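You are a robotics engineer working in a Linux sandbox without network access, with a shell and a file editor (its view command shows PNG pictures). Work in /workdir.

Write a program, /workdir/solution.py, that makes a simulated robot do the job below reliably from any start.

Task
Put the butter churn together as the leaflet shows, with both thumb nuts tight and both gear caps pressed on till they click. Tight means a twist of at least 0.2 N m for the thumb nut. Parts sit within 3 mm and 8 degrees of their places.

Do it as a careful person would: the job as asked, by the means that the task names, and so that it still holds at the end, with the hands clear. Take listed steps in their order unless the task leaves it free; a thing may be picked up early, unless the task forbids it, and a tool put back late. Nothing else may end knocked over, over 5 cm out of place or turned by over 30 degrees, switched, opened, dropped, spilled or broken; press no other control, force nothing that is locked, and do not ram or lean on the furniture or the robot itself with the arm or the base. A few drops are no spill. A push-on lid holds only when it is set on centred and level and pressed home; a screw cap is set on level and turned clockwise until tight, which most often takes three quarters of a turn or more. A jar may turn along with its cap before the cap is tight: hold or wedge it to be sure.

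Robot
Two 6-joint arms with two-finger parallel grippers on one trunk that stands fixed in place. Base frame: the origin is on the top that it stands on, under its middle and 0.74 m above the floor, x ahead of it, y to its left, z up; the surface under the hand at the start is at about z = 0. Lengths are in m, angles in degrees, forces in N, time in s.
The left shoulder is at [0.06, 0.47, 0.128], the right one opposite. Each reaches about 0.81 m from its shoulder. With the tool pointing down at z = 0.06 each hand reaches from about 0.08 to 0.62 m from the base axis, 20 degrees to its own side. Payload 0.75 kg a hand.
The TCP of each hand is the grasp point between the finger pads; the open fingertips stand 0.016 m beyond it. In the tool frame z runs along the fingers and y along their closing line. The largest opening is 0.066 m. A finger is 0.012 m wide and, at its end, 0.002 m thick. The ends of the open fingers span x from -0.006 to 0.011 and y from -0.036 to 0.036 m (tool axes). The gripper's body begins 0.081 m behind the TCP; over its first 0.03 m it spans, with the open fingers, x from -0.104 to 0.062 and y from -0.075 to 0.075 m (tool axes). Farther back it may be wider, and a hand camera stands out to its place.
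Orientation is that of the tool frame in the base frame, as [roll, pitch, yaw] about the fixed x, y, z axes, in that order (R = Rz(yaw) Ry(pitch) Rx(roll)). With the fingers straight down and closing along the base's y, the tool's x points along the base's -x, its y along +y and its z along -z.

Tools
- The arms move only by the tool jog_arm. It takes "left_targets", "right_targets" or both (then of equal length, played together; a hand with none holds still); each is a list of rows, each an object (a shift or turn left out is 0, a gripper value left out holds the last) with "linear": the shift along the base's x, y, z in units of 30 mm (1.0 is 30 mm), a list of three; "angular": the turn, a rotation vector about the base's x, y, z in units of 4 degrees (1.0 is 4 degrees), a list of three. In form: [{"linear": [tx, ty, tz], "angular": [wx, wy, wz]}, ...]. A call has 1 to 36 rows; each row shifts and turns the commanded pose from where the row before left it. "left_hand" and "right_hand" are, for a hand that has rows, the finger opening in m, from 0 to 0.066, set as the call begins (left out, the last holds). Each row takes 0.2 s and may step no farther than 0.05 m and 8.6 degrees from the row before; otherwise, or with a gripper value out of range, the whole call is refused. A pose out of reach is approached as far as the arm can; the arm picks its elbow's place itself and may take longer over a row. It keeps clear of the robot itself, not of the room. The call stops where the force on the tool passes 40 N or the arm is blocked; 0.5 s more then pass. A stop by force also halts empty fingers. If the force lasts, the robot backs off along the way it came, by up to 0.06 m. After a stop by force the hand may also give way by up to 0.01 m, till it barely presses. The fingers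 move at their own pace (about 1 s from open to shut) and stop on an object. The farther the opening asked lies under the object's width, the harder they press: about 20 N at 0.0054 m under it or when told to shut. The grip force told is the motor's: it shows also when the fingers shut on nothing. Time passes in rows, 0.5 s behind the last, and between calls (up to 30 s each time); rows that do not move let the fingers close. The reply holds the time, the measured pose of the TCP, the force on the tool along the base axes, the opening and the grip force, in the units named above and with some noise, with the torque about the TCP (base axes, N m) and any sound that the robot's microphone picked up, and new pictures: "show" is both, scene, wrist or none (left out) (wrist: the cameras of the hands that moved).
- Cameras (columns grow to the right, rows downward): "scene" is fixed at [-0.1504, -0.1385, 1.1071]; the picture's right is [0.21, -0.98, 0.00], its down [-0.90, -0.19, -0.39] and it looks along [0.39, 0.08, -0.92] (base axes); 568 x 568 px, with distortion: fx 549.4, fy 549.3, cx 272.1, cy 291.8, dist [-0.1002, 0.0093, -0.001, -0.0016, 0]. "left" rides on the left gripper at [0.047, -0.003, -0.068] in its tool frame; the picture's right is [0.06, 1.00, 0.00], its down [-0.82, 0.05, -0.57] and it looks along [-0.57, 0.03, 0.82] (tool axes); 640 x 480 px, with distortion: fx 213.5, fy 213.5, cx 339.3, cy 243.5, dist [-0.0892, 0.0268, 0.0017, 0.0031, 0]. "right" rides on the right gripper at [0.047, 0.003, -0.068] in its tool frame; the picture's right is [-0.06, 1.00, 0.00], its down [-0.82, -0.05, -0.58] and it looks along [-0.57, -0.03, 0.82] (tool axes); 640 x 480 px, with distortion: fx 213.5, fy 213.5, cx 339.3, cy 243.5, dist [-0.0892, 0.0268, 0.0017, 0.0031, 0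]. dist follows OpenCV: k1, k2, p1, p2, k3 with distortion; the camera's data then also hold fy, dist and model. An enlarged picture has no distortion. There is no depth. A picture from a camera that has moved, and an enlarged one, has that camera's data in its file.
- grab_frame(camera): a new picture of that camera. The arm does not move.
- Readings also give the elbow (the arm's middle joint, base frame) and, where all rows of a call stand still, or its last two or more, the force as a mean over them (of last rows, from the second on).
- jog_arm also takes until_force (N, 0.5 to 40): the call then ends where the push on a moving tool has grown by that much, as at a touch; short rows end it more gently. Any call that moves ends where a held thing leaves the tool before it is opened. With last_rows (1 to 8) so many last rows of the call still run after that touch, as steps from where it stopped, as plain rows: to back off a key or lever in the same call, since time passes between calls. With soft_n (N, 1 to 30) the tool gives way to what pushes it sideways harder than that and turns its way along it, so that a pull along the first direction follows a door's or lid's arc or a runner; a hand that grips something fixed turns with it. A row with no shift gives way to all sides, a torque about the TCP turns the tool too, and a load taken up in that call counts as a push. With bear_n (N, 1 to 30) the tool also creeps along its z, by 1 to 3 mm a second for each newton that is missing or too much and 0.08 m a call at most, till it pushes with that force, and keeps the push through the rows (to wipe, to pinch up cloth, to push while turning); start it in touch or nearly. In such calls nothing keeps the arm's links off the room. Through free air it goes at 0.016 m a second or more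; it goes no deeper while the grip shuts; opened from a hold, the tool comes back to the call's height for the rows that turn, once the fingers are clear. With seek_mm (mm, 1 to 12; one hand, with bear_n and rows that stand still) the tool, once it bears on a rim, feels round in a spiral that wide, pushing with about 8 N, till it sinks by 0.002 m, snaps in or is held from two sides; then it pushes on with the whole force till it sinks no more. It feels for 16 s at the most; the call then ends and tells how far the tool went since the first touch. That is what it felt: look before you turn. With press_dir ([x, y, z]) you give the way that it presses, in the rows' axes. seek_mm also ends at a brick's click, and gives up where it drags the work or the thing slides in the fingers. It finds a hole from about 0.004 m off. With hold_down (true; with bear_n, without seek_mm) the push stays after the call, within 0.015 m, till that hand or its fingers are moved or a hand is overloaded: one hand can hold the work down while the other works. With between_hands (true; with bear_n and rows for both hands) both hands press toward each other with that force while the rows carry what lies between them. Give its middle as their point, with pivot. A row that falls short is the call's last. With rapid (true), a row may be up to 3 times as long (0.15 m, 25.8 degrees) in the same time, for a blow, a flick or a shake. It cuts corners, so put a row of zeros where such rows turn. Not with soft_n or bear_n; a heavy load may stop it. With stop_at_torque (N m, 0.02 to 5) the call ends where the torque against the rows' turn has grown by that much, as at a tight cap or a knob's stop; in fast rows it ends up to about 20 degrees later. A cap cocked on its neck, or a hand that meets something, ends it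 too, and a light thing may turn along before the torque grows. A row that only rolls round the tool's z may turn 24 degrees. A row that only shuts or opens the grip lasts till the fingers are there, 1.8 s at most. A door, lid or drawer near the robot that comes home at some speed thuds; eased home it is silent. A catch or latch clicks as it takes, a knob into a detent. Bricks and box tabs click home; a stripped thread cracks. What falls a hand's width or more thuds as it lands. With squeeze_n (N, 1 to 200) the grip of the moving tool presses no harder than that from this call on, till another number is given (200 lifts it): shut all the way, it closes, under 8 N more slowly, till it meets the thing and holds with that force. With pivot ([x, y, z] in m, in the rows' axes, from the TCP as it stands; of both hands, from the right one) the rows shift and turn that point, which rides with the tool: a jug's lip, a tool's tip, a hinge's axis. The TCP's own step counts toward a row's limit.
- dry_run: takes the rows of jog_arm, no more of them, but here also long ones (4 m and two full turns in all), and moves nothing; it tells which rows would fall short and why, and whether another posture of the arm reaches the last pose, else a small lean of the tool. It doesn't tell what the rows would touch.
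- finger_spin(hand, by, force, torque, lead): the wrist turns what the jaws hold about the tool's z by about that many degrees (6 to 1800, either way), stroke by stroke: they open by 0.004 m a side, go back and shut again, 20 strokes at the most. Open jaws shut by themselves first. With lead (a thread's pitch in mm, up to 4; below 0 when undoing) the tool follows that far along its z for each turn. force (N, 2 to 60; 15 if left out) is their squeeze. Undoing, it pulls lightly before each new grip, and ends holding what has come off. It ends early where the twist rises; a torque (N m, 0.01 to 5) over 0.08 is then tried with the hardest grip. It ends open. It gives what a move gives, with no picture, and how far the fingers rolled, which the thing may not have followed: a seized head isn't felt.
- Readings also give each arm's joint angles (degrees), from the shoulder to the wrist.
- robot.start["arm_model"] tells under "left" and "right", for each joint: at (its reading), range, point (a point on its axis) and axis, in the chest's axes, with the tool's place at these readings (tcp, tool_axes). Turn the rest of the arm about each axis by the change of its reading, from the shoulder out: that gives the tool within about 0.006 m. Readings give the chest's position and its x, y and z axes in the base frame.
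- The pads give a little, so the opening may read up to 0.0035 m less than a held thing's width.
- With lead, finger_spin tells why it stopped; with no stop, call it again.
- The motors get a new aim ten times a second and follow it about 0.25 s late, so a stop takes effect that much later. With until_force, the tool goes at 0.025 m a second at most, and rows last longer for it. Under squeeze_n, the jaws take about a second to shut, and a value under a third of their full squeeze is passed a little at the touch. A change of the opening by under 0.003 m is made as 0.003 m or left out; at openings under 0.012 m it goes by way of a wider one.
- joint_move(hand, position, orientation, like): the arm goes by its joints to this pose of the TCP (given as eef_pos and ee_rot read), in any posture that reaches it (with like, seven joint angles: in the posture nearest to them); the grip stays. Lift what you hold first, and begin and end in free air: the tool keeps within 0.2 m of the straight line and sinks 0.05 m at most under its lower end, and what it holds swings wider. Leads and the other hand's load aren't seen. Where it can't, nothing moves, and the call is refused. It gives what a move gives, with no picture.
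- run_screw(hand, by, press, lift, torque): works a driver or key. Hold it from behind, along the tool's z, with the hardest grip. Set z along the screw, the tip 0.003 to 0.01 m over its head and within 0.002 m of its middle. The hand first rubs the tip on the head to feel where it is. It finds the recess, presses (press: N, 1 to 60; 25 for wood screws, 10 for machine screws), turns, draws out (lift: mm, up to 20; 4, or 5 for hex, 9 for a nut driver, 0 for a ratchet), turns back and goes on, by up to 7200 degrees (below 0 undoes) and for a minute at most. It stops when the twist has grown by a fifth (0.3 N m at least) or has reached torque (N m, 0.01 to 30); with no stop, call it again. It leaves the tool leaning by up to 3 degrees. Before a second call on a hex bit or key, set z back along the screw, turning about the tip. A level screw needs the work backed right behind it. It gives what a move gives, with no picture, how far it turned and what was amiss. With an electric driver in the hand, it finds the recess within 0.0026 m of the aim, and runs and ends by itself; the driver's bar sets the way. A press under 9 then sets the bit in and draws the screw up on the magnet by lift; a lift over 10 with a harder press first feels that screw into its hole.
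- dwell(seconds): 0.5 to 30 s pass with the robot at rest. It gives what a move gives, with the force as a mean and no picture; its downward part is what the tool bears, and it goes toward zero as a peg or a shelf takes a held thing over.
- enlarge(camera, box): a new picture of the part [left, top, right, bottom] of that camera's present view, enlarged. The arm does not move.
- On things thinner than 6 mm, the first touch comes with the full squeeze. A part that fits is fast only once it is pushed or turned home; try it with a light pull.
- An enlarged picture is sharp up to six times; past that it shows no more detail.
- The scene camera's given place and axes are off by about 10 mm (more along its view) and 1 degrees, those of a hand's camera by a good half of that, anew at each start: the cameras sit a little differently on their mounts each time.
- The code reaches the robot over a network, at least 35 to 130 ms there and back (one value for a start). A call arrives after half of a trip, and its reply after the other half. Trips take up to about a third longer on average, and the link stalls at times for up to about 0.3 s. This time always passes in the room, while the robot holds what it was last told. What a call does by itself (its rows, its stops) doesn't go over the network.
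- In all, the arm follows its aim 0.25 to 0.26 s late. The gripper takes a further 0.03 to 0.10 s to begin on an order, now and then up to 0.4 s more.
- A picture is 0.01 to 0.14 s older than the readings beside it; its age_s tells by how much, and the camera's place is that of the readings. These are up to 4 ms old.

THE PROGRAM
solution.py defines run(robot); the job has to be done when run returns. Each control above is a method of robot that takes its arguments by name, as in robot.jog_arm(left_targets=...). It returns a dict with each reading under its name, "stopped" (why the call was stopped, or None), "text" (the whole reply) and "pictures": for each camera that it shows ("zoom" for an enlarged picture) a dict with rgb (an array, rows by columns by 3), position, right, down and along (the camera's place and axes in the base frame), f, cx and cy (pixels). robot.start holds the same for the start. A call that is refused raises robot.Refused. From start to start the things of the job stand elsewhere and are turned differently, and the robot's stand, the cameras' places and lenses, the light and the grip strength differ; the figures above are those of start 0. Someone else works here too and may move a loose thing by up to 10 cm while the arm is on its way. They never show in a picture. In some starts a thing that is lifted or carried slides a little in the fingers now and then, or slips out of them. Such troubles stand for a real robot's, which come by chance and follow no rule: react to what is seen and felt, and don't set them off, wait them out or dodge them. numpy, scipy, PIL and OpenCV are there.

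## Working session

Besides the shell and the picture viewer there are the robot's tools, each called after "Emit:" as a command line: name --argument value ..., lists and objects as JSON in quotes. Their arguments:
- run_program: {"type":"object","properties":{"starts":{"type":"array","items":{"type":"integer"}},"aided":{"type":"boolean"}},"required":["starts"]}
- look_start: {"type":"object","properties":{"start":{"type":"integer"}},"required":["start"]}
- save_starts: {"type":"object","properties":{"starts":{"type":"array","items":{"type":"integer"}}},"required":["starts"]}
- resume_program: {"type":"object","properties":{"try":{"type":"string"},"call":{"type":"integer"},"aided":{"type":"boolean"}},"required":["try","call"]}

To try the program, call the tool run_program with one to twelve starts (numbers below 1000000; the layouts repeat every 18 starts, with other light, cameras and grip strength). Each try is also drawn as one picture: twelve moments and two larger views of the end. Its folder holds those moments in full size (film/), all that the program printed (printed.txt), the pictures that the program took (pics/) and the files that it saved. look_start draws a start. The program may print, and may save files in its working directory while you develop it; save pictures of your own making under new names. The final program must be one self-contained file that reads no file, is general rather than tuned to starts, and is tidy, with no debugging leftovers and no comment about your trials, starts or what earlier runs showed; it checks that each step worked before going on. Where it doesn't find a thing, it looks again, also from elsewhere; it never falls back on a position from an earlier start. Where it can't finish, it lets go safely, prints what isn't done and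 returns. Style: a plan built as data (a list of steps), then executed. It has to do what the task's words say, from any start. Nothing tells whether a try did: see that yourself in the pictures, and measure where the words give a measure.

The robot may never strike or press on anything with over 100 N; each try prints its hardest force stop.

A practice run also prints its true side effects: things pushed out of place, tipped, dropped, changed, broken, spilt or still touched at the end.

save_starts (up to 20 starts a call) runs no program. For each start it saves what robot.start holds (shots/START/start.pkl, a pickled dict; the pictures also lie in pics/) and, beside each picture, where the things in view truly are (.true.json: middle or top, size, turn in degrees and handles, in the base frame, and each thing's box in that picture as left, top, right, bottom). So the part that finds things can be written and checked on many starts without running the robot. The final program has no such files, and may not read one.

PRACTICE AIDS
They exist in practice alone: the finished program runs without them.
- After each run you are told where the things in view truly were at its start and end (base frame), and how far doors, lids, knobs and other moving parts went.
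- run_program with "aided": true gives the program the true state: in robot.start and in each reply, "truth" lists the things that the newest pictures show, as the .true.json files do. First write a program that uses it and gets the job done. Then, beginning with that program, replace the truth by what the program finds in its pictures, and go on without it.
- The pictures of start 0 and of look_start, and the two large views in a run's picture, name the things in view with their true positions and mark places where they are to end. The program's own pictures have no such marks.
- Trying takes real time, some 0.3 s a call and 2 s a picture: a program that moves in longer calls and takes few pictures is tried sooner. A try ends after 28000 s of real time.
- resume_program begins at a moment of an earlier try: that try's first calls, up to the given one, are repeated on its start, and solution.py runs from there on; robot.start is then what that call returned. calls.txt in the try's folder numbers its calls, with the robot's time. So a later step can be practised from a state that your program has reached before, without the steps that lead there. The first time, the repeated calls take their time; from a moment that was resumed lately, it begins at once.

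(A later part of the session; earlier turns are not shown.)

```bash
cd /workdir && cat src/72_search.py; cat tools/standvote.py tools/bcol.py tools/pairs.py tools/par.sh
```

```text
# ---------------------------------------------------------------- searching the table

LOOKOUTS = ((280, 620, 15), (300, 470, 0), (190, 310, 0), (330, 290, 45), (350, 100, -10), (200, 90, -50),
            (250, 260, -80))
LEFT_LIMIT = 535
HUES = {  # redness and blueness as compared with the table's, and their spread
    "red": (1.09, 0.05, 0.3), "green": (-0.85, -0.43, 0.3), "blue": (-0.46, 0.75, 0.25), "brass": (0.02, -0.5, 0.18),
    "white": (-0.14, 0.28, 0.1), "table": (0.03, 0.02, 0.13), "drab": (0.03, 0.02, 0.35),
}


def look_around(scene):
    """A round of pictures from both hands; each round is taken from somewhat other places."""
    dx, dy = polar(25 * (scene.surveys > 0), 137.5 * scene.surveys)
    swivel = 15 * ((scene.surveys + 1) % 3 - 1)
    scene.surveys += 1
    views = []
    for arm in scene.arms:
        scene.park(arm)
    for arm, side in zip(scene.arms, (1, -1)):
        for x, y, azimuth in LOOKOUTS:
            if arm.mount_score < 0.85:
                locate_camera(arm)
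            scene.travel(arm, upright((x + dx, min(side * y + dy, LEFT_LIMIT), 255), side * azimuth + swivel), 66)
            views.append(arm.survey_picture())
    return views


def tones(scene, views):
    """For each view an image of redness, blueness and brightness, as compared with the table's."""
    sides = [place[1, 3] for place in scene.boards.values()]
    table = Map((100, min(sides) - 150), (460, max(sides) + 150), 8)
    bare = scene.ground(np.dstack([table.points, table.points[..., :1]])) == 0
    mixer = np.float32([[1, 0, 1 / 3], [-1, -1, 1 / 3], [0, 1, 1 / 3]])
    images = [np.log(view.image.blurred(0.6) + 8) @ mixer for view in views]
    samples = {arm: [] for arm in scene.arms}
    for view, image in zip(views, images):
        flat, seen = table.sample(view, image, 0)
        samples[view.arm].append(flat[seen & bare])
    medians = {arm: np.median(np.vstack(found), 0) for arm, found in samples.items()}
    return [image - medians[view.arm] for view, image in zip(views, images)]


def on_feet(scene, points, margin):
    feet = [(arm.linkage.shoulder, 100) for arm in scene.arms] + [(0 * Z, 60)]
    return np.any([np.linalg.norm(points[..., :2] - foot[:2], axis=-1) < radius + margin for foot, radius in feet], 0)


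class Chart(Map):
    """What a round of pictures shows at one height, seen from above: how much each spot has each
    hue and, as "wood", how much it stands out from its ground."""

    def __init__(self, scene, views, images, low, high, height):
        super().__init__(low, high, 2)
        self.height = height
        self.ground = scene.ground(np.dstack([self.points, self.points[..., :1]])).astype(np.float32)
        plain = cv2.morphologyEx(self.ground, cv2.MORPH_GRADIENT, np.ones((9, 9))) == 0
        self.cues, total = dict.fromkeys([*HUES, "wood"], 0), 0.02
        for view, image in zip(views, images):
            flat, seen = self.sample(view, image, height)
            redness, blueness, light = np.moveaxis(flat, 2, 0)
            aslant = np.sum((self.points - view.eye[:2]) ** 2, 2, dtype=np.float32) / (view.eye[2] - height) ** 2
            weight = seen / (1 + aslant) ** 3
            total += weight
            for hue, (red, blue, spread) in HUES.items():
                self.cues[hue] += weight * np.exp(-((redness - red) ** 2 + (blueness - blue) ** 2) / (2 * spread ** 2))
            board = self.ground == BOARD_HEIGHT
            for region in (seen & board, seen & ~board):
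                light = light - region * (np.median(light[region]) if region.any() else 0)
            level = cv2.medianBlur(np.clip(128 + 100 * light * seen, 0, 255).astype(np.uint8), 35) / 100 - 1.28
            self.cues["wood"] += weight * np.where(plain, np.clip(np.abs(light - level) / 0.22 - 0.25, 0, 1), 0.15)
        self.cues = {name: np.float32(cue / total) for name, cue in self.cues.items()}
        self.cues["foreign"], dyed = (np.float32(1 - 0.02 / total - self.cues[hue]) for hue in ("table", "drab"))
        self.cues["brass"] += 0.4 * self.cues["white"]
        busy = ((dyed > 0.5) | (self.cues["wood"] > 0.5) & (self.ground == 0)) & ~on_feet(scene, self.points, 15)
        self.cloth = np.uint8(busy)
        for operation, size in ((cv2.MORPH_CLOSE, 13), (cv2.MORPH_OPEN, 21)):
            disc = cv2.getStructuringElement(cv2.MORPH_ELLIPSE, (size, size))
            self.cloth = cv2.morphologyEx(self.cloth, operation, disc)

    def match(self, cue, shape, reach):
        """How much more of the cue lies where the shape is 1 than where it is -1, for each spot."""
        stencil = self.stencil(shape, reach)
        stencil = np.where(stencil > 0, 1 / np.sum(stencil > 0), stencil / np.sum(stencil < 0))
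        return cv2.filter2D(self.cues[cue], -1, stencil, borderType=cv2.BORDER_CONSTANT)

    def hints(self, kind):
        """Score, middle and turn of the spots that look like a part of that kind."""
        lying = [turn(Z, spin) @ turn(Y, 90) for spin in range(0, 180, 9)]
        turns = {PADDLE: spins(kind), SHAFT: lying}.get(kind, [np.eye(4)])

        def outline(axes, points):
            below = np.c_[points.reshape(-1, 2), np.full(points[..., 0].size, -100)]
            inside = kind.shape.hides(apply(inverse(axes), below) + kind.middle, 1e6 * axes[2, :3])
            inside = inside.reshape(points.shape[:2])
            away = cv2.distanceTransform(np.uint8(~inside), cv2.DIST_L2, 3) * self.pitch
            return inside - 1.0 * ((away > 5) & (away < 16))

        scores = np.array([self.match(kind.hue, partial(outline, axes), int(kind.size) + 16) for axes in turns])
        best = scores.max(0)
        cells = np.argwhere((best == cv2.dilate(best, np.ones((13, 13)))) & (best > 0.1))
        on_ground = self.ground + (5 if kind is SHAFT else kind.height / 2)
        heights = on_ground if self.height < 20 else np.full_like(best, self.height)
        return [(best[i, j], np.r_[self.points[i, j], heights[i, j]], turns[scores[:, i, j].argmax()])
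                for i, j in cells]


def nearest_views(views, point, count=3):
    seeing = [view for view in views if view.shows(np.array([point]))[0]] or views
    return sorted(seeing, key=lambda view: np.linalg.norm(view.eye - point))[:count]


def find_stand(scene, views):
    """The stand is looked for where it was or, at first, between the boards."""
    if scene.fitted():
        guesses = [scene.fitted(STAND)[0].place @ turn(Z, spin) for spin in range(-30, 31, 6)]
    else:
        middle = np.mean([place[:3, 3] for place in scene.boards.values()], 0)
        guesses = [pose(middle) @ turn(Z, spin) for spin in range(-132, -45, 6)]
        scene.things.insert(0, Thing(STAND, guesses[0], fitted=True))
    near, shape, starts = nearest_views(views, guesses[0][:3, 3], 6), churn_shape(scene), []
    for view in near:
        slid = sorted((hit for guess in guesses for hit in slide(view, shape, guess, 130)), key=lambda hit: -hit[0])
        for _, place in slid[:3]:
            x, y, _ = view.on_level(view.project(apply(place, 20 * Z)), 20)
            starts.append(shift(x, y) @ pose(axes=place))
    starts.append(guesses[len(guesses) // 2])
    found = best_fit(near[:5], shape, starts, firmness(15, 1, 0.1, 5), 0, reaches=(10, 6, 4, 3, 2))
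    if found.score < 0.25:
        raise Lost("the stand is not to be seen")
    move_churn(scene, found.place)


def find_leaflet(chart):
    """The place of the middle of the leaflet's foot."""
    def foot(spin, points):
        ahead, aside = np.moveaxis(points @ turn(Z, spin)[:2, :2], -1, 0)
        behind, before = (ahead > 4) & (ahead < 40), (ahead < -4) & (ahead > -40)
        within, beside = np.abs(aside) < 205, np.abs(np.abs(aside) - 270) < 50
        return (behind & within) - 1.0 * (before & within | behind & beside)

    turns = range(-15, 16, 3)
    scores = np.array([chart.match("foreign", partial(foot, spin), 330) for spin in turns])
    scores *= chart.points[..., 0] > 400
    spin, *cell = np.unravel_index(scores.argmax(), scores.shape)
    return shift(*chart.points[tuple(cell)] - [4, 0]) @ turn(Z, turns[spin])


def out_of_bounds(scene, leaflet, points):
    """Which points lie on the robot's feet or behind the leaflet's foot."""
    ahead, aside, _ = apply(inverse(leaflet), points).T
    return (ahead > 0) & (np.abs(aside) < 260) | on_feet(scene, points, 5)


def find_clutter(scene, chart, leaflet):
    """Balls for the leaflet and for other large things that have no part in the job."""
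    heights = np.minimum(3 * chart.pitch * cv2.distanceTransform(chart.cloth, cv2.DIST_L2, 3), 55)[::5, ::5]
    points = np.dstack([chart.points[::5, ::5], heights - 5])[heights > 0]
    keep = ~out_of_bounds(scene, leaflet, points)
    for thing in scene.things:
        keep &= np.linalg.norm((points - thing.middle)[:, :2], axis=1) > thing.kind.size + 25
    return np.vstack([placed(leaflet, LEAFLET_BALLS), np.c_[points[keep], np.full(keep.sum(), 5)]])


def find_parts(scene, views, charts, leaflet, wanted):
    """Puts a thing into the scene for each of the kinds, at its likeliest spot."""
    stand = scene.fitted(STAND)[0]
    cloth = cv2.blur(np.float32(charts[0].cloth), (35, 35))

    def explains(other, kind, middle):
        similar = kind.hue in (other.kind.hue, "wood") or {kind, other.kind} <= {*LOOKALIKES, WHEEL}
        reach = 8 if other.fitted and middle[2] > 20 else other.kind.radius + 8
        return similar and np.linalg.norm(other.middle - middle) < reach

    def credit(kind, score, middle):
        taken = any(explains(other, kind, middle) for other in scene.things)
        bearing = kind is BUSHING and middle[2] < 110 and np.linalg.norm((middle - stand.middle)[:2]) < 62
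        if taken or bearing or out_of_bounds(scene, leaflet, middle):
            return 0
        cell = tuple(np.clip((middle[:2] - charts[0].low) / charts[0].pitch, 0, np.array(cloth.shape) - 1).astype(int))
        amid_cloth = cloth[cell] ** 2 * (kind not in (LID, WHEEL) and middle[2] < 25)
        return score * 0.3 ** (scene.letdowns(kind, middle) + 3 * amid_cloth + (middle[2] > 25) / 3)

    def sightings(kind):
        hints = [hint for chart in (charts if kind.hue != "wood" else charts[:1]) for hint in chart.hints(kind)]
        if kind is SHAFT:
            hints.append((1, apply(scene.boards["dasher board"], (*HOLDER, HOLDER_FLOOR)) + kind.middle, np.eye(4)))
        rated = sorted(((credit(kind, *hint[:2]), *hint[1:]) for hint in hints), key=lambda hint: -hint[0])
        for rating, middle, axes in [hint for hint in rated[:7] if hint[0] > 0.05 * rated[0][0]]:
            turns = [axes, axes @ turn(Y, 180)] if axes[2, 2] < 0.5 else [axes] if kind is PADDLE else spins(kind)
            guesses = [pose(middle) @ axes @ pose(-kind.middle) for axes in turns]
            found = best_fit(nearest_views(views, middle), kind.shape, guesses, firmness(5, 3, 3, 6), 8, reaches=FAR)
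            yield np.log(found.score * rating + 1e-6), Thing(kind, found.place)

    def worth(choice):
        things = [thing for _, thing in choice if thing]
        clashes = sum(np.linalg.norm(a.middle - b.middle) < a.kind.radius + 4 for a, b in combinations(things, 2))
        return sum(value for value, _ in choice) - 100 * clashes

    for group in ((LID,), (WHEEL,), (CAP,), (SPACER,), LOOKALIKES, (SHAFT,), (PADDLE,)):
        seen = {kind: [*sightings(kind), (-20, None)] for kind in group if kind in wanted}
        choice = max(product(*(seen[kind] for kind in wanted if kind in group)), key=worth)
        scene.things += [thing for _, thing in choice if thing]


def study(scene, views, wanted):
    find_stand(scene, views)
    scene.things = [thing for thing in scene.things if thing.fitted or thing in scene.seated.values()]
    images = tones(scene, views)
    middle = scene.fitted(STAND)[0].middle[:2]
    charts = [Chart(scene, views, images, (10, -830), (640, 830), 15)]
    if scene.surveys > 1:
        for height in (32, 60, 85, 110, 135, 155):
            charts.append(Chart(scene, views, images, middle - 130, middle + 130, height))
    leaflet = find_leaflet(charts[0])
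    find_parts(scene, views, charts, leaflet, wanted)
    scene.clutter = find_clutter(scene, charts[0], leaflet)
    return charts, leaflet


def survey(scene, wanted):
    """Looks over the whole table for the boards, the stand, the leaflet and the wanted kinds of parts."""
    views = look_around(scene)
    boards, score = calibrate(scene.arms, views)
    if score < 0.3:
        raise Lost("the boards are not to be seen")
    scene.boards = boards
    study(scene, views, wanted)
exec(open('/workdir/tools/pairs.py').read())
def votes(view, shape, place, shifts):
    trace = Trace(view, shape, place, limit=120)
    if len(trace.points)<8: return 0
    layers = np.array(view.image.edge_layers(3)) * view.free[::3, ::3]
    kinds = np.round(np.arctan2(trace.normals[:, 1], trace.normals[:, 0]) / np.pi * len(layers)).astype(int)%len(layers)
    pixels = np.float32(view.project(apply(place, trace.points)[:, None, None] + shifts) / 3)
    return sum(w*cv2.remap(layers[k], p, None, cv2.INTER_LINEAR) for w,k,p in zip(trace.weight,kinds,pixels))
files=sorted(sum((glob.glob(f'/workdir/runs/{p}/survey*.pkl') for p in sys.argv[1].split(',')),[]))[int(sys.argv[2])::int(sys.argv[3])]
for f in files:
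    run=f.split('/')[-2]; n=int(f[-5])
    try: scene,views,wanted=loadsurvey(run,n)
    except Exception as e: print(run,n,'unreadable'); continue
    L=[l for l in open(f'/workdir/runs/{run}/log.txt') if 'find_stand' in l]
    if len(L)<n: continue
    m=re.search(r's=(\S+) .* at \[([^\]]*)\] yaw (\S+)',L[n-1]); old=np.array(m[2].split(),float); oy=float(m[3])
    t=time.process_time()
    if scene.fitted(): guesses=[scene.fitted(STAND)[0].place @ turn(Z, spin) for spin in range(-32, 33, 4)]
    else:
        middle = np.mean([place[:3, 3] for place in scene.boards.values()], 0)
        guesses = [pose(middle) @ turn(Z, spin) for spin in range(-130, -49, 4)]
        scene.things.insert(0, Thing(STAND, guesses[0], fitted=True))
    near, shape = nearest_views(views, guesses[0][:3, 3], 6), churn_shape(scene)
    g=Map((-128,-128),(129,129),4).points; shifts=np.dstack([g,0*g[...,0]])
    S=np.array([sum(votes(v,shape,p,shifts) for v in near) for p in guesses])
    k,i,j=np.unravel_index(S.argmax(),S.shape); best=pose(shifts[i,j])@guesses[k]
    far=np.linalg.norm(g-g[i,j],axis=2)>25
    print(run,n,'old s',m[1],'miss %.0f mm %.0f deg'%(np.linalg.norm((best[:3,3]-old)[:2]),wrapped(heading(best)-oy,180)),'top %.0f second %.0f ratio %.2f'%(S.max(),S[:,far].max(),S[:,far].max()/S.max()),best[:2,3].round(),'%.0f'%heading(best),'%.1fs'%(time.process_time()-t))
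exec(open('/workdir/tools/pairs.py').read())
files=sorted(sum((glob.glob(f'/workdir/runs/{p}/survey1.pkl') for p in sys.argv[1].split(',')),[]))[int(sys.argv[2])::int(sys.argv[3])]
mixer = np.float32([[1, 0, 1 / 3], [-1, -1, 1 / 3], [0, 1, 1 / 3]])
out=[]
for f in files:
    run=f.split('/')[-2]
    try: scene,views,wanted=loadsurvey(run,1)
    except Exception as e: continue
    if run=='031_start36': scene.boards['lid board']=shift(310,-265)@turn(Z,-90)
    for arm in scene.arms:
        B=[];F=[];T=[];ref=[]
        for v in views:
            if v.arm is not arm: continue
            im=np.log(v.image.blurred(1.0)+8)@mixer; fr=im[v.free>0]; r=np.median(fr[fr[:,2]>np.percentile(fr[:,2],50)],0); ref.append(r)
        r=np.median(ref,0)
        for v in views:
            if v.arm is not arm: continue
            g=Map((-110,-110),(111,111),12).points.reshape(-1,2); g=np.c_[g,0*g[:,0]+12]
            P=np.vstack([apply(p,g) for p in scene.boards.values()])
            Fp=np.array([(60+x,s*470+y,20) for s in (1,-1) for rad in (30,60,85) for x,y in polar(rad,np.arange(0,360,10))])
            for L,pts in ((B,P),(F,Fp)):
                ok=v.shows(pts)
                if ok.any(): L.append(np.log(v.colours(v.project(pts[ok])[:,None])[:,0]+8)@mixer-r)
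        B=np.vstack(B);F=np.vstack(F); out.append((run,arm.name,r,B,F))
        print(run,arm.name[0],'ref',r,'| board',*np.percentile(B,[20,50,80],axis=0).T.round(2),'| foot',*np.percentile(F,[20,50,80],axis=0).T.round(2))
pickle.dump(out,open(f'/tmp/bcol{sys.argv[2]}.pkl','wb'))
exec(open('/workdir/tools/plans.py').read().split("if __name__")[0])
import re
def loadview(f):
    d=pickle.load(open(f,'rb')); p=d['pic']; rgb=cv2.imdecode(p['png'],1)
    v=View(dict(rgb=rgb,f=p['f'],fy=p['fy'],cx=p['cx'],cy=p['cy'],dist=p['dist'],right=X,down=Y,along=Z),d['frame']); v.tool=d['tool']
    v.screens=[(g,v.tool) for g in fingers(round(d['opening']))] if d['tool'] is not None else []
    v.places=d['places']; v.file=f; return v
def groups(pattern):
    out={}
    for f in sorted(glob.glob(pattern)):
        run=f.split('/')[-3]; n,call,tag=os.path.basename(f)[:-4].split('_',2); out.setdefault((run,int(call),tag),[]).append(f)
    return out
def kind_of(tag): return KINDS[tag.split('-',1)[1].replace('-',' ')]
def logline(run,call,word):
    return next((l for l in open(f'/workdir/runs/{run}/log.txt') if l.startswith(f'[{call} ') and word in l),'')
def truth_from(line):
    m=re.search(r'TRUE \[([^\]]*)\] foot (\S+) yaw (\S+) tilt (\S+)',line)
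    return m and (np.array(m[1].split(),float),float(m[2]),float(m[3]),float(m[4]))
class U(pickle.Unpickler):
    def persistent_load(s,k): return R() if k=='R' else KINDS[k[1:]] if k[0]=='K' else SEATS[int(k[1:])] if k[0]=='S' else globals()[k[1:]]
def loadsurvey(run,n): return U(open(f"/workdir/runs/{run}/survey{n}.pkl","rb")).load()
#!/bin/bash
# par.sh script pattern [filters]: two halves at once
s=$1; p=$2; shift 2
(python3 $s "$p" 0 2 "$@" > /tmp/o0 2>&1 & python3 $s "$p" 1 2 "$@" > /tmp/o1 2>&1; wait); sort -V /tmp/o0 /tmp/o1 | sed 's/np.float64//g; s/  */ /g; s/\[ /[/g'
```

```bash
cd /workdir && cat src/75_ways.py src/80_hands.py
```

```text
# ---------------------------------------------------------------- choosing arm and grip

LEANS = (0, 10, -10, 20, -20, 30, -30, 40, -40, 50, -50, 60, -60, 75, -75, 90, -90, 110, -110, 135, -135)
STEEPEST = 56


@dataclass
class Way:
    """How a part is to be carried: `grip` is its pose in the tool frame, `end` where it is let go.
    That is its seat if the way is `direct`, or else a spot where it can be taken anew."""

    cost: float = np.inf
    arm: Arm = None
    grip: np.ndarray = None
    jaws: float = 0.0
    end: np.ndarray = None
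    direct: bool = False


def slant(tool):
    return angle_between(tool[:3, 2], -Z)


def laid(kind, spot, axes):
    """The part with those axes, resting on that spot."""
    x, y, _ = apply(axes, kind.middle)
    return pose(spot) @ shift(-x, -y, -apply(axes, kind.hull.corners)[:, 2].min()) @ axes


class Planner:
    """Weighs the ways to take a part and to put it somewhere."""

    def __init__(self, scene, thing):
        self.scene, self.thing, self.kind = scene, thing, thing.kind
        self.obstacles = scene.obstacles(thing)
        self.known = {}

    def strain(self, arm, tool, rise, jaws):
        """What it costs to come down to that pose from `rise` mm above: little where the arm is far
        from its limits and from all obstacles."""
        key = (arm.name, rise, jaws, *np.round(tool[:3] * [20, 20, 20, 1]).ravel())
            tools = tool, shift(z=rise) @ tool
            slack = min(map(arm.slack, tools))
            body = min(self.scene.body_room(arm, end, self.obstacles) for end in tools) if slack > 2 else 0
            tips = self.scene.room(fingers(round(jaws)), tool, self.obstacles) if body > 3 else -np.inf
            self.known[key] = np.inf if tips < -1.5 else (
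                25 / (slack - 1.5) + 30 / (body - 2) + 3 / max(tips, 0.8) + 10 * max(0.8 - tips, 0)
                + np.abs(arm.angles(tool)[[3, 5]]) @ [1 / 60, 1 / 120] + (slant(tool) / 20) ** 2)

    def best_pose(self, tools, rise, jaws):
        """The arm that gets to one of those poses most easily, and that pose."""
        options = [(self.strain(arm, tool, rise, jaws) + gap(arm.tool, tool) / 150, arm, tool)
                   for arm, tool in product(self.scene.arms, tools)]
        for cost, arm, tool in sorted(options, key=lambda option: option[0])[:20]:
            if cost < np.inf and arm.reaches(tool):
                return arm, tool
        raise Setback(f"no hand gets to the {self.kind.name}")

    def best_end(self, arm, grip, ends):
        """The cheapest of the ends, which come as cost, place and height of the approach."""
        back = inverse(grip)
        options = [(cost + self.strain(arm, end @ back, rise, self.kind.width + 8), end) for cost, end, rise in ends
                   if slant(end @ back) < STEEPEST or self.kind is SHAFT]
        return min(options, key=lambda option: option[0], default=(np.inf, None))

    def holds(self, start):
        """The tool poses that pinch the part in that place, each with a cost for how it leans against
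        the part's axis. The fingertips are kept off the ground, and off what a tilted part leans on."""
        kind = self.kind
        tips = np.vstack(finger_points(FINGER_EDGE[1:4], kind.width))
        tilted = start is self.thing.place and self.thing.tilt > 8
        offsets = [(0, 0), (3, 0), (-2, 0), (0, 2.5), (3, 2.5)] if tilted else [(0, 0)]
        for lean, azimuth, (along, up) in product(LEANS, kind.azimuths, offsets):
            point = kind.grip + (along + 3 * np.sin(np.radians(abs(lean))) * (abs(lean) < 60)) * Z
            point[2] = point[2] if abs(lean) <= 90 else kind.height - point[2]
            tool = start @ upright(point, azimuth, lean) @ pose(-PAD)
            if slant(tool) < STEEPEST and (abs(lean) > 45 or not along and not up):
                corners = apply(tool, tips)
                lift = max(up, 1.2 - np.min(corners[:, 2] - self.scene.ground(corners)))
                if lift < apply(start, point)[2] - corners[:, 2].min() - 2.3:
                    yield min(abs(lean) / 20, 3) ** 2 + 2 * (lean < 0) + abs(along) / 2 + up, shift(z=lift) @ tool

    def best_way(self, start, ends_for, limit=np.inf):
        """The cheapest way from that place to one of the ends that a grip allows."""
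        scene, kind, best = self.scene, self.kind, Way(limit)
        own = placed(start, kind.balls)
        holds = sorted(self.holds(start), key=lambda hold: hold[0] + (slant(hold[1]) / 20) ** 2)
        for (cost, tool), arm in product(holds, scene.arms):
            if start is self.thing.place:
                cost += 2 * (self.thing.seen_by not in (arm, None)) + scene.doubt(kind, arm, tool)
            if cost + (slant(tool) / 20) ** 2 + 3 > best.cost:
                continue
            strain, jaws = min((self.strain(arm, tool, 40, kind.width + play) + 30 / play, kind.width + play)
                               for play in (16, 9))
            clears = (scene.room(fingers(round(jaws)), shift(z=up) @ tool, own) > 0.8 for up in (0, 6, 14))
            if cost + strain + 2 < best.cost and all(clears):
                grip = inverse(tool) @ start
                last, end = self.best_end(arm, grip, ends_for(grip))
                total = cost + strain + last
                if total < best.cost and all(map(arm.reaches, (tool, shift(z=40) @ tool, end @ inverse(grip)))):
                    best = Way(total, arm, grip, jaws, end)
        return best

    def spots(self, seat):
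        """Bare places on the table or a board, those best for a change of grip first."""
        scene, radius = self.scene, max(self.kind.radius, self.kind.height / 2)
        sides = [place[1, 3] for place in scene.boards.values()]
        points = Map((120, min(sides) - 60), (420, max(sides) + 60), 15).points.reshape(-1, 2)
        points = np.c_[points, scene.ground(np.c_[points, 0 * points[:, 0]])]
        girth = self.obstacles[:, 3] + np.clip(self.obstacles[:, 2] - 30, 0, 100) * 0.4
        free = np.array([np.min(np.linalg.norm(self.obstacles[:, :2] - point[:2], axis=1) - girth) for point in points])

        def effort(place, extra):
            """How far an arm has to reach out to serve both each of the points and that place."""
            shoulders = np.array([arm.linkage.shoulder[:2] for arm in scene.arms])
            to_points = np.linalg.norm(points[:, None, :2] - shoulders, axis=2)
            to_place = np.linalg.norm(place[:2] - shoulders, axis=1) + extra
            return np.maximum(to_points, np.maximum(to_place, 520)).min(1)

        rating = (effort(self.thing.middle, 0) + 2 * effort(seat[:3, 3], 30)
                  - np.minimum(free - radius, 45) + 0.05 * np.linalg.norm(points - self.thing.middle, axis=1))
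        rating[(free < radius + 14) | (points[:, 2] > BOARD_HEIGHT)] = np.inf
        while np.isfinite(rating.min()):
            spot = points[rating.argmin()]
            rating[np.linalg.norm(points - spot, axis=1) < 40] = np.inf
            yield spot

    def rests(self, spot, seat):
        """How the part may wait on that spot, the best way first: turned as on its seat, or lying
        with its top toward the nearer shoulder, from where a hand can stand it up."""
        standing, lying = turn(Z, heading(seat)), swing(Z, self.scene.homeward(spot))
        if self.kind is SHAFT:
            return [lying]
        return [standing, lying] if self.thing.tilt > 35 else [standing]

    def ends_on(self, spot, rest, grip):
        """Ways to set the part down so that it comes to that rest; it may be tipped a little as it
        is let go, and turned otherwise."""
        kind, closing, lying = self.kind, inverse(grip)[:3, 1], rest[2, 2] < 0.5
        tips = (0, 14, -14) if lying and kind is not SHAFT else (0, 14, -14, 28, -28)
        for angle, tip in product((90, -90) if lying else (0,), tips):
            if slant(turn(closing, angle + tip) @ inverse(grip)) < STEEPEST:
                for spin in range(0, 360, 15):
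                    settled = turn(Z, spin) @ turn(closing, angle)
                    askew = twist(settled, rest) if kind.period == 360 else angle_between(settled[:3, 2], rest[:3, 2])
                    if askew < 40 or kind is SHAFT or not lying:
                        yield (tip / 10) ** 2 + (askew / 30) ** 2, laid(kind, spot, settled @ turn(closing, tip)), 30

    def ends_anyhow(self, spot, seat, grip):
        """Ways to be rid of the part on that spot: at a rest if the grip allows it, or else as it hangs."""
        for rest in self.rests(spot, seat):
            yield from self.ends_on(spot, rest, grip)
        for azimuth in range(0, 360, 30):
            yield 40, laid(self.kind, spot, pose(axes=upright(spot, azimuth) @ grip)), 30

    def plan(self, seat):
        """The best way to the seat, or to a rest from which the remainder is easier."""
        start, place = self.thing.place, seat.place(self.scene)
        best = self.best_way(start, lambda grip: seat.ends(place))
        best.direct, total = True, best.cost
        for spot in islice(self.spots(place), 4 if best.cost > 18 else 0):
            ends_for, remainder = lambda grip: seat.ends(place), 0
            for rest in self.rests(spot, place):
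                onward = self.best_way(laid(self.kind, spot, rest), ends_for, total - remainder - 13)
                if not onward.arm:
                    break
                ends_for, remainder = partial(self.ends_on, spot, rest), remainder + onward.cost + 8
                first = self.best_way(start, ends_for, total - remainder)
                if first.arm:
                    best, total = first, first.cost + remainder
        return best


# ---------------------------------------------------------------- taking and setting down

class Descent:
    """Lowers a tool on the plumb line through its goal. The arm is soft, so it has met something
    when it falls behind its command and reads more than the force of its own friction."""

    def __init__(self, arm, goal):
        self.arm, self.goal = arm, goal
        self.behind = self.friction = 0.0

    @property
    def height(self):
        return self.arm.tool[2, 3] - self.goal[2, 3]

    @property
    def astray(self):
        return np.linalg.norm(self.arm.tool[:2, 3] - self.goal[:2, 3])

    @property
    def push(self):
        return self.arm.force[2] - self.friction

    def step(self, down, steering):
        before, miss = self.height, change(self.arm.tool, self.goal)
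        self.arm.nudge(np.r_[steering * miss[:2], -down], 0.5 * miss[3:] * (steering > 0))
        self.behind = max(0.0, self.behind + down - (before - self.height))
        if before - self.height > 0.7 * down > 1:
            self.friction = np.clip(self.arm.force[2], 0, 6)
        if np.linalg.norm(self.arm.force) > 25:
            self.arm.nudge(0.6 * self.arm.force)
            raise Setback(f"the {self.arm.name} hand has met something")

    def approach(self, height, within):
        """Comes down through free air to that height, and at most `within` mm off the line."""
        for retreat in (10, 10, 0):
            for _ in range(16):
                room = self.height - height
                if room < 1.5 and self.astray < within or room < -1:
                    break
                self.step(np.clip(room / (1.5 if self.astray < within else 3), 0, 10), 0.6)
            self.behind = 0.0
            if self.astray < within + 4 * (not retreat):
                return self.arm.relax()
            self.arm.nudge(retreat * Z)
        raise Setback(f"the {self.arm.name} hand does not get above its goal")

    def sink(self, height, stride=3.0, patience=8.0):
        """Goes on down to that height; False if something stops the tool first."""
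        while self.height > height + 0.4:
            if self.push > patience or self.behind > (patience if self.push > 2 else 12):
                return False
            self.step(np.clip(self.height - height + 0.5, 1.5, stride), 0.5 * (self.push < 2.5))
            self.behind *= 0.9
        return True

    def wiggle(self, point, degrees):
        """Turns to and fro about the plumb line through that point, and keeps the push meanwhile."""
        arm, before = self.arm, self.height
        arm.follow([arm.told(pose(point) @ turn(Z, degrees * np.sin(phase)) @ pose(-point) @ arm.tool)
                    for phase in np.linspace(0, 2 * np.pi, 21)[1:]])
        self.behind = max(0.0, self.behind - (before - self.height))

    def ease(self, extra=0.0):
        self.arm.nudge((self.behind + extra) * Z)
        self.behind = 0.0


def headroom(thing):
    """How far above its grip the tool has to be for the fingertips to clear the part."""
    return apply(thing.place, thing.kind.hull.corners)[:, 2].max() + 8 - apply(thing.place, thing.kind.grip)[2]


def overlooking(point):
    return [upright(point, azimuth, lean) for azimuth in range(-180, 180, 20) for lean in (0, 20, 40)]


def look_at(scene, thing, way):
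    """Looks closely at a loose part, if there is a way to take it then from above that grip."""
    if way.arm:
        arm, hover = way.arm, shift(z=headroom(thing) + 20) @ thing.place @ inverse(way.grip)
    else:
        arm, hover = Planner(scene, thing).best_pose(overlooking(thing.middle + (thing.kind.size + 45) * Z), 0, 66)
    scene.travel(arm, hover, 66)
    measure_loose(scene, arm, thing, hover)


def lift_clear(scene, arm):
    """Lifts the held part straight up, off any guide that it may be on."""
    thing = arm.load
    corners, obstacles = apply(arm.tool @ thing.grip, thing.kind.hull.corners), scene.obstacles()
    below = np.linalg.norm(obstacles[:, :2] - corners[:, :2].mean(0), axis=1) < thing.kind.radius
    rise = np.max(obstacles[below, 2], initial=0) + 15 - corners[:, 2].min()
    arm.go(shift(z=np.clip(rise, 20, 140)) @ arm.tool, 8)


def take(scene, thing, way):
    """Pinches the part and lifts it."""
    arm, tool, rise = way.arm, thing.place @ inverse(way.grip), headroom(thing)
    scene.misses.append((thing.kind, arm, tool))
    scene.travel(arm, shift(z=rise + 16) @ tool, way.jaws)
    thing.seen_by = None
    descent = Descent(arm, tool)
    descent.approach(rise, 1.5)
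    if not descent.sink(-0.2, 6) and descent.height > 2.5:
        raise Setback(f"the fingers met something beside the {thing.kind.name}")
    descent.ease()
    thing.origin, thing.grip, arm.load = thing.place, inverse(arm.tool) @ thing.place, thing
    arm.grip(0)
    if not measure_load(arm):
        let_go(arm, arm.tool[2, 3] + rise + 16)
        raise Setback(f"the {thing.kind.name} cannot be made out in the fingers")
    lift_clear(scene, arm)


def let_go(arm, height):
    """Opens the fingers a little and draws them straight up to that height."""
    width = arm.load.kind.width if arm.load else arm.opening
    arm.unload()
    arm.grip(width + 8)
    arm.go(shift(z=max(height - arm.tool[2, 3], 10)) @ arm.tool, 12)


def set_down(scene, arm, end, within=np.inf):
    """Sets the held part down and lets go; False if it is stopped more than `within` mm too high."""
    scene.travel(arm, shift(z=42) @ end @ inverse(arm.load.grip))
    for offset in ((0, 0), *polar(2, np.arange(4) * 90)):
        measure_load(arm)
        descent = Descent(arm, shift(*offset) @ end @ inverse(arm.load.grip))
        descent.approach(24, 1.2)
        descent.sink(6, 4)
        descent.sink(-8, patience=5)
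        if descent.height < within:
            descent.ease()
            let_go(arm, arm.tool[2, 3] + 35)
            return True
        descent.ease(16)
    return False


def set_down_at_once(arm):
    """Lowers the held part where the hand is, till it rests on something, and lets go."""
    descent = Descent(arm, shift(z=-arm.tool[2, 3]) @ arm.tool)
    descent.sink(0, 5)
    descent.ease()
    let_go(arm, arm.tool[2, 3] + 40)


def put_aside(scene, arm, seat):
    """Puts the held part back where it stood or, if it did not stand or has slid, on a bare spot."""
    lift_clear(scene, arm)
    thing, place = arm.load, seat.place(scene)
    planner, home = Planner(scene, thing), thing.origin
    stood = angle_between(home[:3, 2], Z) < 8 and home[2, 3] < PLATE_TOP + 5
    if stood and planner.best_end(arm, thing.grip, [(0, home, 30)])[0] < np.inf and set_down(scene, arm, home, 9):
        return
    for spot in planner.spots(place):
        cost, end = planner.best_end(arm, thing.grip, planner.ends_anyhow(spot, place, thing.grip))
        if cost < np.inf and arm.reaches(end @ inverse(thing.grip)):
            break
    else:
        end = home
    set_down(scene, arm, end)


def fetch(scene, seat):
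    """Takes a part for that seat in a grip that suits it, setting it down on the way where that
    helps. Gives the arm that holds it."""
    place = seat.place(scene)
    thing = min(scene.loose(seat.kind), key=lambda thing: gap(thing.place, place) + 1000 * thing.tries)
    thing.tries += 1
    for _ in range(14):
        way = Planner(scene, thing).plan(seat)
        if thing.seen_by is None or way.arm not in (thing.seen_by, None):
            look_at(scene, thing, way)
        elif way.arm:
            take(scene, thing, way)
            if way.direct:
                return way.arm
            set_down(scene, way.arm, way.end)
            scene.misses.pop()
        else:
            break
    thing.seen_by = None
    raise Setback(f"no hand can bring the {thing.kind.name} to its place")
```

```bash
cd /workdir && cat src/85_steps.py src/90_job.py; cat dev/survey.py dev/full.py
```

```text
# ---------------------------------------------------------------- putting a part on

SHAFT_PLAY = 5


@dataclass(eq=False)
class Seat:
    """The place of a part, `at` a point of its host. The part meets its guide `entry` mm above that
    and may be let go up to `drop` mm above it, to slide home by its weight. Till it is fastened it
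    may stand `proud` by so many mm."""

    kind: Kind
    host: Kind
    at: tuple
    entry: float
    drop: float = 0
    proud: float = 5

    def place(self, scene):
        """The seat, on the plumb line through the guide's mouth."""
        host = scene.fitted(self.host)[0].place
        spin = heading(host) + (meshing(scene) if self.kind is WHEEL else 0)
        return pose(apply(host, self.at + self.entry * Z) - self.entry * Z) @ turn(Z, spin)

    def ends(self, place):
        return [(drop / 8, shift(z=drop) @ place @ turn(Z, spin), self.entry + 10 - drop)
                for spin in range(0, 360, self.kind.period or 15) for drop in {0, self.drop / 2, self.drop}]


def meshing(scene):
    """By how many degrees the crank wheel has to be turned on the lid to mesh with the small gear."""
    gear, lid = (heading(scene.fitted(kind)[0].place) for kind in (GEAR, LID))
    return -wrapped(gear - lid, GEAR.ripple) * WHEEL.ripple / GEAR.ripple


def churn_top(scene):
    return max(apply(part.place, part.kind.height * Z)[2] for part in scene.fitted())


def bring(scene, arm, seat):
    """Brings the held part above its guide and measures both. Gives the part's turn on its seat,
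    and the height above the seat at which it may be let go."""
    thing, place = arm.load, seat.place(scene)
    cost, end = Planner(scene, thing).best_end(arm, thing.grip, seat.ends(place))
    if cost == np.inf:
        raise Setback(f"the {thing.kind.name} sits askew in the fingers")
    within = inverse(place) @ end
    spin, drop = pose(axes=within), within[2, 3]
    stand, host = scene.fitted(STAND)[0], scene.fitted(seat.host)[0]

    def hover_at(height):
        tool = seat.place(scene) @ spin @ inverse(thing.grip)
        tool = arm.raised(tool, tool[2, 3] + height)
        scene.travel(arm, tool)
        return tool

    overviews = []
    if thing.kind in (SHAFT, LID):
        hover = hover_at(max(STUD_TOP + 10 - place[2, 3], seat.entry + 28))
        overviews = stereo(scene, arm, hover, churn_shape(scene), stand.place, [stand.middle], 100)
        measure_churn(scene, overviews, 2, 15)
    hover = hover_at(seat.entry + 28)
    measure_load(arm)
    mouths = apply(seat.place(scene), [(*hole, seat.entry - 5) for hole in thing.kind.holes])
    views = stereo(scene, arm, hover, churn_shape(scene), stand.place, mouths, 32)
    if thing.kind is LID:
        measure_churn(scene, overviews + views, 1, 4)
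    else:
        measure_churn(scene, views, 0.3, 8)
    if host is not stand:
        prior = firmness(0.4, 0.3, 1, 5) if host.kind is SHAFT else firmness(0.6, 0.3, 0.2, 0.3)
        host.place = measure_fitted(scene, views, host, [host.place], prior, 2).place
    hover_at(seat.entry + 28)
    return spin, drop


def square_up(scene, arm):
    """Turns the held part, and with it the shaft, square to the stand. The turn goes on by the
    play between the two and comes back."""
    shaft, tool, part = scene.fitted(SHAFT)[0], arm.tool, arm.tool @ arm.load.grip
    square = heading(scene.fitted(STAND)[0].place)
    askew, own = (wrapped(heading(place) - square, 90) for place in (shaft.place, part))
    if max(abs(askew), abs(own)) > 2.5:
        for beyond in np.sign(askew) * SHAFT_PLAY * np.array([1, 1, 0, 0]):
            arm.go(pose(part[:3, 3]) @ turn(Z, -own - beyond) @ pose(-part[:3, 3]) @ tool, 2)
        shaft.place = shaft.place @ turn(Z, -askew)


def lower(scene, arm, seat):
    """Lowers the held part on its guide. Where it catches, it is wiggled, or lifted a little and
    tried again a shade to the side."""
    kind = seat.kind
    spin, drop = bring(scene, arm, seat)
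    place, height = seat.place(scene) @ spin, seat.entry + 4
    offsets = (0, 0), (0, 0), *polar(1.1, np.array([0, 120, 240])), *polar(1.8, np.array([60, 180, 300]))
    for offset, phase in zip(offsets, (0, 1.5, -1.5, 3, -3, 4.5, -4.5, 0)):
        if not measure_load(arm):
            raise Setback(f"the {kind.name} cannot be made out in the fingers")
        descent = Descent(arm, shift(*offset) @ place @ turn(Z, phase * (kind is WHEEL)) @ inverse(arm.load.grip))
        slack = min(arm.slack(shift(z=level) @ descent.goal) for level in (height, drop))
        if slack < 0 or angle_between(arm.tool[:3, 2], descent.goal[:3, 2]) > 12:
            raise Setback(f"the {kind.name} has tipped in the fingers")
        descent.approach(height, 0.7)
        descent.sink(max(height - 8, drop), 2)
        for degrees in (0, 7, 14) if kind.period == 90 else (0,):
            if degrees:
                descent.wiggle(place[:3, 3], degrees)
            if descent.sink(drop or -1.5, 3.5) or descent.height < drop + seat.proud:
                descent.ease()
                if kind in (PADDLE, GEAR):
                    square_up(scene, arm)
                return
        height = descent.height + 3
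        descent.ease(9)
    raise Setback(f"the {kind.name} does not go on")


def inspect(scene, arm, seat, thing):
    """Looks at the part. Gives its height above its seat, which is endless if it is not on its
    guide, and its place."""
    kind, stand = thing.kind, scene.fitted(STAND)[0]

    def home():
        place = seat.place(scene)
        return place @ turn(Z, heading(inverse(place) @ thing.place))

    views = stereo(scene, arm, arm.raised(arm.tool, churn_top(scene) + 35), kind.shape, home(),
                   [apply(home(), kind.middle)], max(1.15 * kind.size + 10, 35))
    overview = arm.picture(apply(stand.place, 100 * Z), 110)
    measure_churn(scene, [overview, *views], 2, 10, [] if thing.fitted else [(kind.shape, home())])
    heights = np.linspace(0, seat.entry, 2 + int(seat.entry / 8))
    guesses = [guess for height in heights for guess in spun(kind, shift(z=height) @ home())]
    found = measure_fitted(scene, views, thing, guesses, firmness(1.5, 5, 2, 5), 0)
    miss, tilt = difference(home(), found.place), angle_between(found.place[:3, 2], Z)
    guided = found.score > 0.3 and np.linalg.norm(miss[:2]) < 2.8 and tilt < 6 and miss[2] > -4
    return miss[2] if guided else np.inf, found.place


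def check(scene, seat, arm=None):
    """Makes sure that the part is on its guide, if need be by a second look from another side.
    Tells how high it stands above its seat."""
    thing = scene.seated[seat]
    for _ in range(2):
        if arm is None:
            point = np.r_[seat.place(scene)[:2, 3], churn_top(scene) + 45]
            tools = [tool for tool in overlooking(point) if all(twist(tool, other.tool) > 35 for other in scene.arms)]
            arm, hover = Planner(scene, thing).best_pose(tools, 0, 66)
            scene.travel(arm, hover, 66)
        height, place = inspect(scene, arm, seat, thing)
        if height < seat.proud:
            thing.place, thing.fitted, thing.seen_by = pose(place[:3, 3]) @ turn(Z, heading(place)), True, arm
            return height
        arm = None
    thing.place, thing.fitted, thing.seen_by = place, False, None
    del scene.seated[seat]
    raise Setback(f"the {thing.kind.name} is not on its seat")


def put_on(scene, seat):
    """Takes a part, puts it on its guide and sees that it has gone down."""
    if seat in scene.seated:
        return check(scene, seat)
    if not scene.loose(seat.kind):
        raise Lost(f"no {seat.kind.name} is to be seen")
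    arm = fetch(scene, seat)
    thing, clicks = arm.load, arm.clicks
    try:
        lower(scene, arm, seat)
    except Lost:
        if arm.load or np.linalg.norm((thing.place - seat.place(scene))[:2, 3]) > 12:
            raise
    scene.seated[seat] = thing
    let_go(arm, max(churn_top(scene), apply(thing.place, seat.kind.height * Z)[2]) + 35)
    thing.clicked = arm.clicks > clicks
    check(scene, seat, arm)
    scene.misses.clear()


# ---------------------------------------------------------------- fastening

def come_above(scene, seat, tools, jaws):
    """Brings the handiest arm above one of the tool poses, which are given from the part's origin.
    Gives the descent to that pose."""
    thing = scene.seated[seat]
    arm, tool = Planner(scene, thing).best_pose([pose(thing.place[:3, 3]) @ tool for tool in tools], 30, jaws)
    tool = pose(-thing.place[:3, 3]) @ tool
    if thing.seen_by is not arm:
        scene.travel(arm, pose(thing.place[:3, 3] + 30 * Z) @ tool, 50)
        check(scene, seat, arm)
    scene.travel(arm, pose(thing.place[:3, 3] + 25 * Z) @ tool, jaws)
    thing.seen_by = None
    return Descent(arm, pose(thing.place[:3, 3]) @ tool)


NUT_PINCH, WRIST_END, PROOF_STROKE, LAST_STROKE = 20 * Z, 166, 36, 20
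FIRST_TWIST, PROOF_TWISTS = 0.15, (0.28, 0.28, 0.27, 0.26, 0.25, 0.24, 0.23, 0.22, 0.21, 0.21)


def pinch_nut(scene, arm, nut, firmly):
    """Winds the open hand back well above the lid, centres it on the nut by sight and shuts it. The
    nut is on the wrist's axis or, to be held firmly, in the middle of the pads."""
    arm.grip(NUT.width + 12)
    arm.go(pose(nut.place[:3, 3] + NUT_PINCH + 5 * Z, arm.tool), 10)
    arm.roll(-WRIST_END - arm.spin, 22)
    view = arm.picture(nut.middle, 30)
    found = best_fit([view], NUT.shape, spun(NUT, nut.place), firmness(3, 1.5, 0.5, 8), 10)
    if found.score < 0.4:
        raise Setback("the thumb nut is not to be seen between the fingers")
    move_churn(scene, shift(*(found.place - nut.place)[:2, 3]) @ scene.fitted(STAND)[0].place)
    nut.place = pose(found.place[:3, 3]) @ turn(Z, heading(found.place))
    tool = upright(nut.place[:3, 3] + NUT_PINCH, heading(arm.tool @ turn(Y, 180)))
    arm.settle(tool @ shift(x=-PAD[0] if firmly else -0.5), 1.2)
    arm.grip(0)
    if abs(arm.opening - NUT.width) > 5:
        raise Setback("the fingers did not shut on the thumb nut")


def tighten(scene, seat):
    """Runs the nut down in long strokes, which also draw the stand back to where it stood. Once the
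    nut resists, it gets short slow strokes, till it has twice taken more than the twist that makes
    it tight; less is asked each time that the fingers slip. Two last strokes without a stop give
    it all the twist that the fingers can."""
    tools = [upright(NUT_PINCH, azimuth) for azimuth in range(-180, 180, 30)]
    descent = come_above(scene, seat, tools, NUT.width + 12)
    arm, nut, home = descent.arm, scene.seated[seat], descent.goal
    descent.approach(12, 1.5)
    descent.sink(1, 6)
    asked, proofs, resists = list(PROOF_TWISTS), 0, False
    for stroke in range(30):
        if proofs == 2 or not asked:
            break
        pinch_nut(scene, arm, nut, resists)
        if resists:
            resists = arm.roll(PROOF_STROKE, 2, stop_at_torque=asked.pop(0))
            proofs += resists
        else:
            way = np.r_[limited((home - nut.place)[:2, 3], 4), -1 if stroke else -5]
            resists = arm.roll(WRIST_END - arm.spin, 10, way, stop_at_torque=FIRST_TWIST)
    for _ in range(2):
        pinch_nut(scene, arm, nut, True)
        arm.roll(LAST_STROKE, 2)
    let_go(arm, churn_top(scene) + 35)
    if check(scene, seat, arm) > 3.8:
        raise Setback("the thumb nut is not yet down")
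    if not proofs:
        raise Doubt("the thumb nut was not felt to be tight")


def press(scene, seat):
    """Presses on the cap with the shut fingertips, harder each time, till it clicks."""
    tools = [upright(CAP.height * Z, azimuth, lean) @ pose(-FINGERTIP)
             for azimuth in range(-180, 180, 15) for lean in (0, 10, 20)]
    descent = come_above(scene, seat, tools, 0)
    arm, cap, clicks = descent.arm, scene.seated[seat], descent.arm.clicks
    descent.approach(4, 0.8)
    if descent.sink(-seat.proud, patience=6):
        raise Setback("the fingertips did not meet the gear cap")
    for force in (13, 18) if cap.clicked else (13, 18, 24):
        if arm.clicks == clicks:
            arm.hold(15, bear_n=force, press_dir=[0, 0, -1])
    arm.back_off()
    let_go(arm, churn_top(scene) + 35)
    cap.clicked |= arm.clicks > clicks
    arm.grip(40)
    check(scene, seat, arm)
    if not cap.clicked:
        raise Doubt("the gear cap was not heard to click")


# ---------------------------------------------------------------- the job

@dataclass(eq=False)
class Step:
    words: str
    action: object
    seat: Seat


NUT_LEVEL = LID_LEVEL + LID_THICKNESS - 0.8
LEFT_POST = Seat(NUT, STAND, (-POST_SPAN, 0, NUT_LEVEL), 18.5, proud=11)
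RIGHT_POST = Seat(NUT, STAND, (POST_SPAN, 0, NUT_LEVEL), 18.5, proud=11)
SHAFT_PIN = Seat(CAP, SHAFT, (0, 0, 122), 8)
AXLE_PIN = Seat(CAP, LID, (*AXLE, 28), 8)

PLAN = [
    Step("stand the shaft in the jar's bearing", put_on, Seat(SHAFT, STAND, (0, 0, BEARING_TOP - 20), 20)),
    Step("slide a paddle onto the shaft", put_on, Seat(PADDLE, SHAFT, (0, 0, 24), 106, drop=28)),
    Step("slide the spacer onto the shaft", put_on, Seat(SPACER, SHAFT, (0, 0, 46), 84, drop=24)),
    Step("slide the other paddle onto the shaft", put_on, Seat(PADDLE, SHAFT, (0, 0, 60), 70, drop=12)),
    Step("set the lid onto the posts", put_on, Seat(LID, STAND, (0, 0, LID_LEVEL), 24.5)),
    Step("set a thumb nut onto the left post", put_on, LEFT_POST),
    Step("tighten the left thumb nut", tighten, LEFT_POST),
    Step("set the other thumb nut onto the right post", put_on, RIGHT_POST),
    Step("tighten the right thumb nut", tighten, RIGHT_POST),
    Step("slide the bushing into the lid", put_on, Seat(BUSHING, SHAFT, (0, 0, 92.2), 37.8)),
    Step("set the small gear onto the shaft", put_on, Seat(GEAR, SHAFT, (0, 0, 108.6), 21.4)),
    Step("set the crank wheel onto the lid's axle", put_on, Seat(WHEEL, LID, (*AXLE, BOSS_TOP), 22.8)),
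    Step("set a gear cap onto the shaft", put_on, SHAFT_PIN),
    Step("press the shaft's cap home", press, SHAFT_PIN),
    Step("set the other gear cap onto the axle", put_on, AXLE_PIN),
    Step("press the axle's cap home", press, AXLE_PIN),
]
DOUBTS_FOR_A_STEP, SETBACKS_FOR_A_STEP, SETBACKS_IN_ALL = 3, 8, 24


def free_hands(scene, seat):
    """Sets down what a hand holds, and draws a hand that is at work up and away."""
    for arm in scene.arms:
        if arm.load:
            put_aside(scene, arm, seat)
        elif scene.travel_room(arm, arm.tool, scene.obstacles()) < 12:
            let_go(arm, arm.tool[2, 3] + 40)


def open_steps(scene, done):
    """The steps still to do; a part that has come off has to be put on again."""
    return [step for step in PLAN if step not in done or step.seat not in scene.seated]


def run(robot):
    scene, done, setbacks, lost = Scene(robot), [], [], True
    while steps := open_steps(scene, done):
        step = steps[0]
        if setbacks.count(step) >= SETBACKS_FOR_A_STEP or len(setbacks) >= SETBACKS_IN_ALL:
            break
        try:
            free_hands(scene, step.seat)
            if lost:
                survey(scene, [seat.kind for seat in {later.seat for later in steps} - {*scene.seated}])
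            lost = False
            step.action(scene, step.seat)
            done.append(step)
            print(f"done: {step.words}")
        except (Setback, robot.Refused) as trouble:
            print(f"setback ({step.words}): {trouble}")
            setbacks.append(step)
            lost = lost or isinstance(trouble, Lost)
            if isinstance(trouble, Doubt) and setbacks.count(step) >= DOUBTS_FOR_A_STEP:
                done.append(step)
                print(f"not proven: {step.words}")
    finish(scene, steps)


def finish(scene, steps):
    """Empties and parks the hands, and tells what is not done."""
    for attempt in range(5):
        with suppress(Setback, scene.robot.Refused):
            for arm in scene.arms:
                if arm.load and attempt >= 2:
                    set_down_at_once(arm)
            free_hands(scene, (steps or PLAN)[0].seat)
            for arm in scene.arms:
                scene.park(arm)
            break
    for step in steps:
        print(f"not done: {step.words}")

def run(robot):
    import traceback
    allt={}
    class P(Proxy):
        def seen(s,r):
            Proxy.seen(s,r)
            for t in r.get('truth') or []: allt[(t['name'],round(t['centre'][0]*30),round(t['centre'][1]*30))]=t
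    try:
        robot=P(robot); scene=Scene(robot); sc=[]
        _c=calibrate
        def cal(a,v): r=_c(a,v); sc.append(r[1]); return r
        globals()['calibrate']=cal
        survey(scene,[seat.kind for seat in set(SEATS)])
        out=[]
        for t in allt.values():
            k=NAMES.get(t['name'])
            if k:
                d=min([np.linalg.norm(th.middle[:2]-1e3*np.array(t['centre'][:2])) for th in scene.things if th.kind is k],default=999)
                out.append((d,k.name))
        out.sort(reverse=True)
        _print('fingers',[round(a.mount_score,2) for a in scene.arms],'calib %.2f'%sc[0],'n',len(scene.things),len(out),'worst',' '.join('%s %.0f'%(n,d) for d,n in out[:3]),'%.0fs'%Dev.clock)
    except Exception as e: log(traceback.format_exc()); _print('CRASH',repr(e))
_run=run
def run(robot):
    import traceback
    try: _run(Proxy(robot))
    except Exception as e: log(traceback.format_exc()); _print('CRASH',repr(e))
    _print('end',Dev.clock,'s',Dev.calls,'calls')
```

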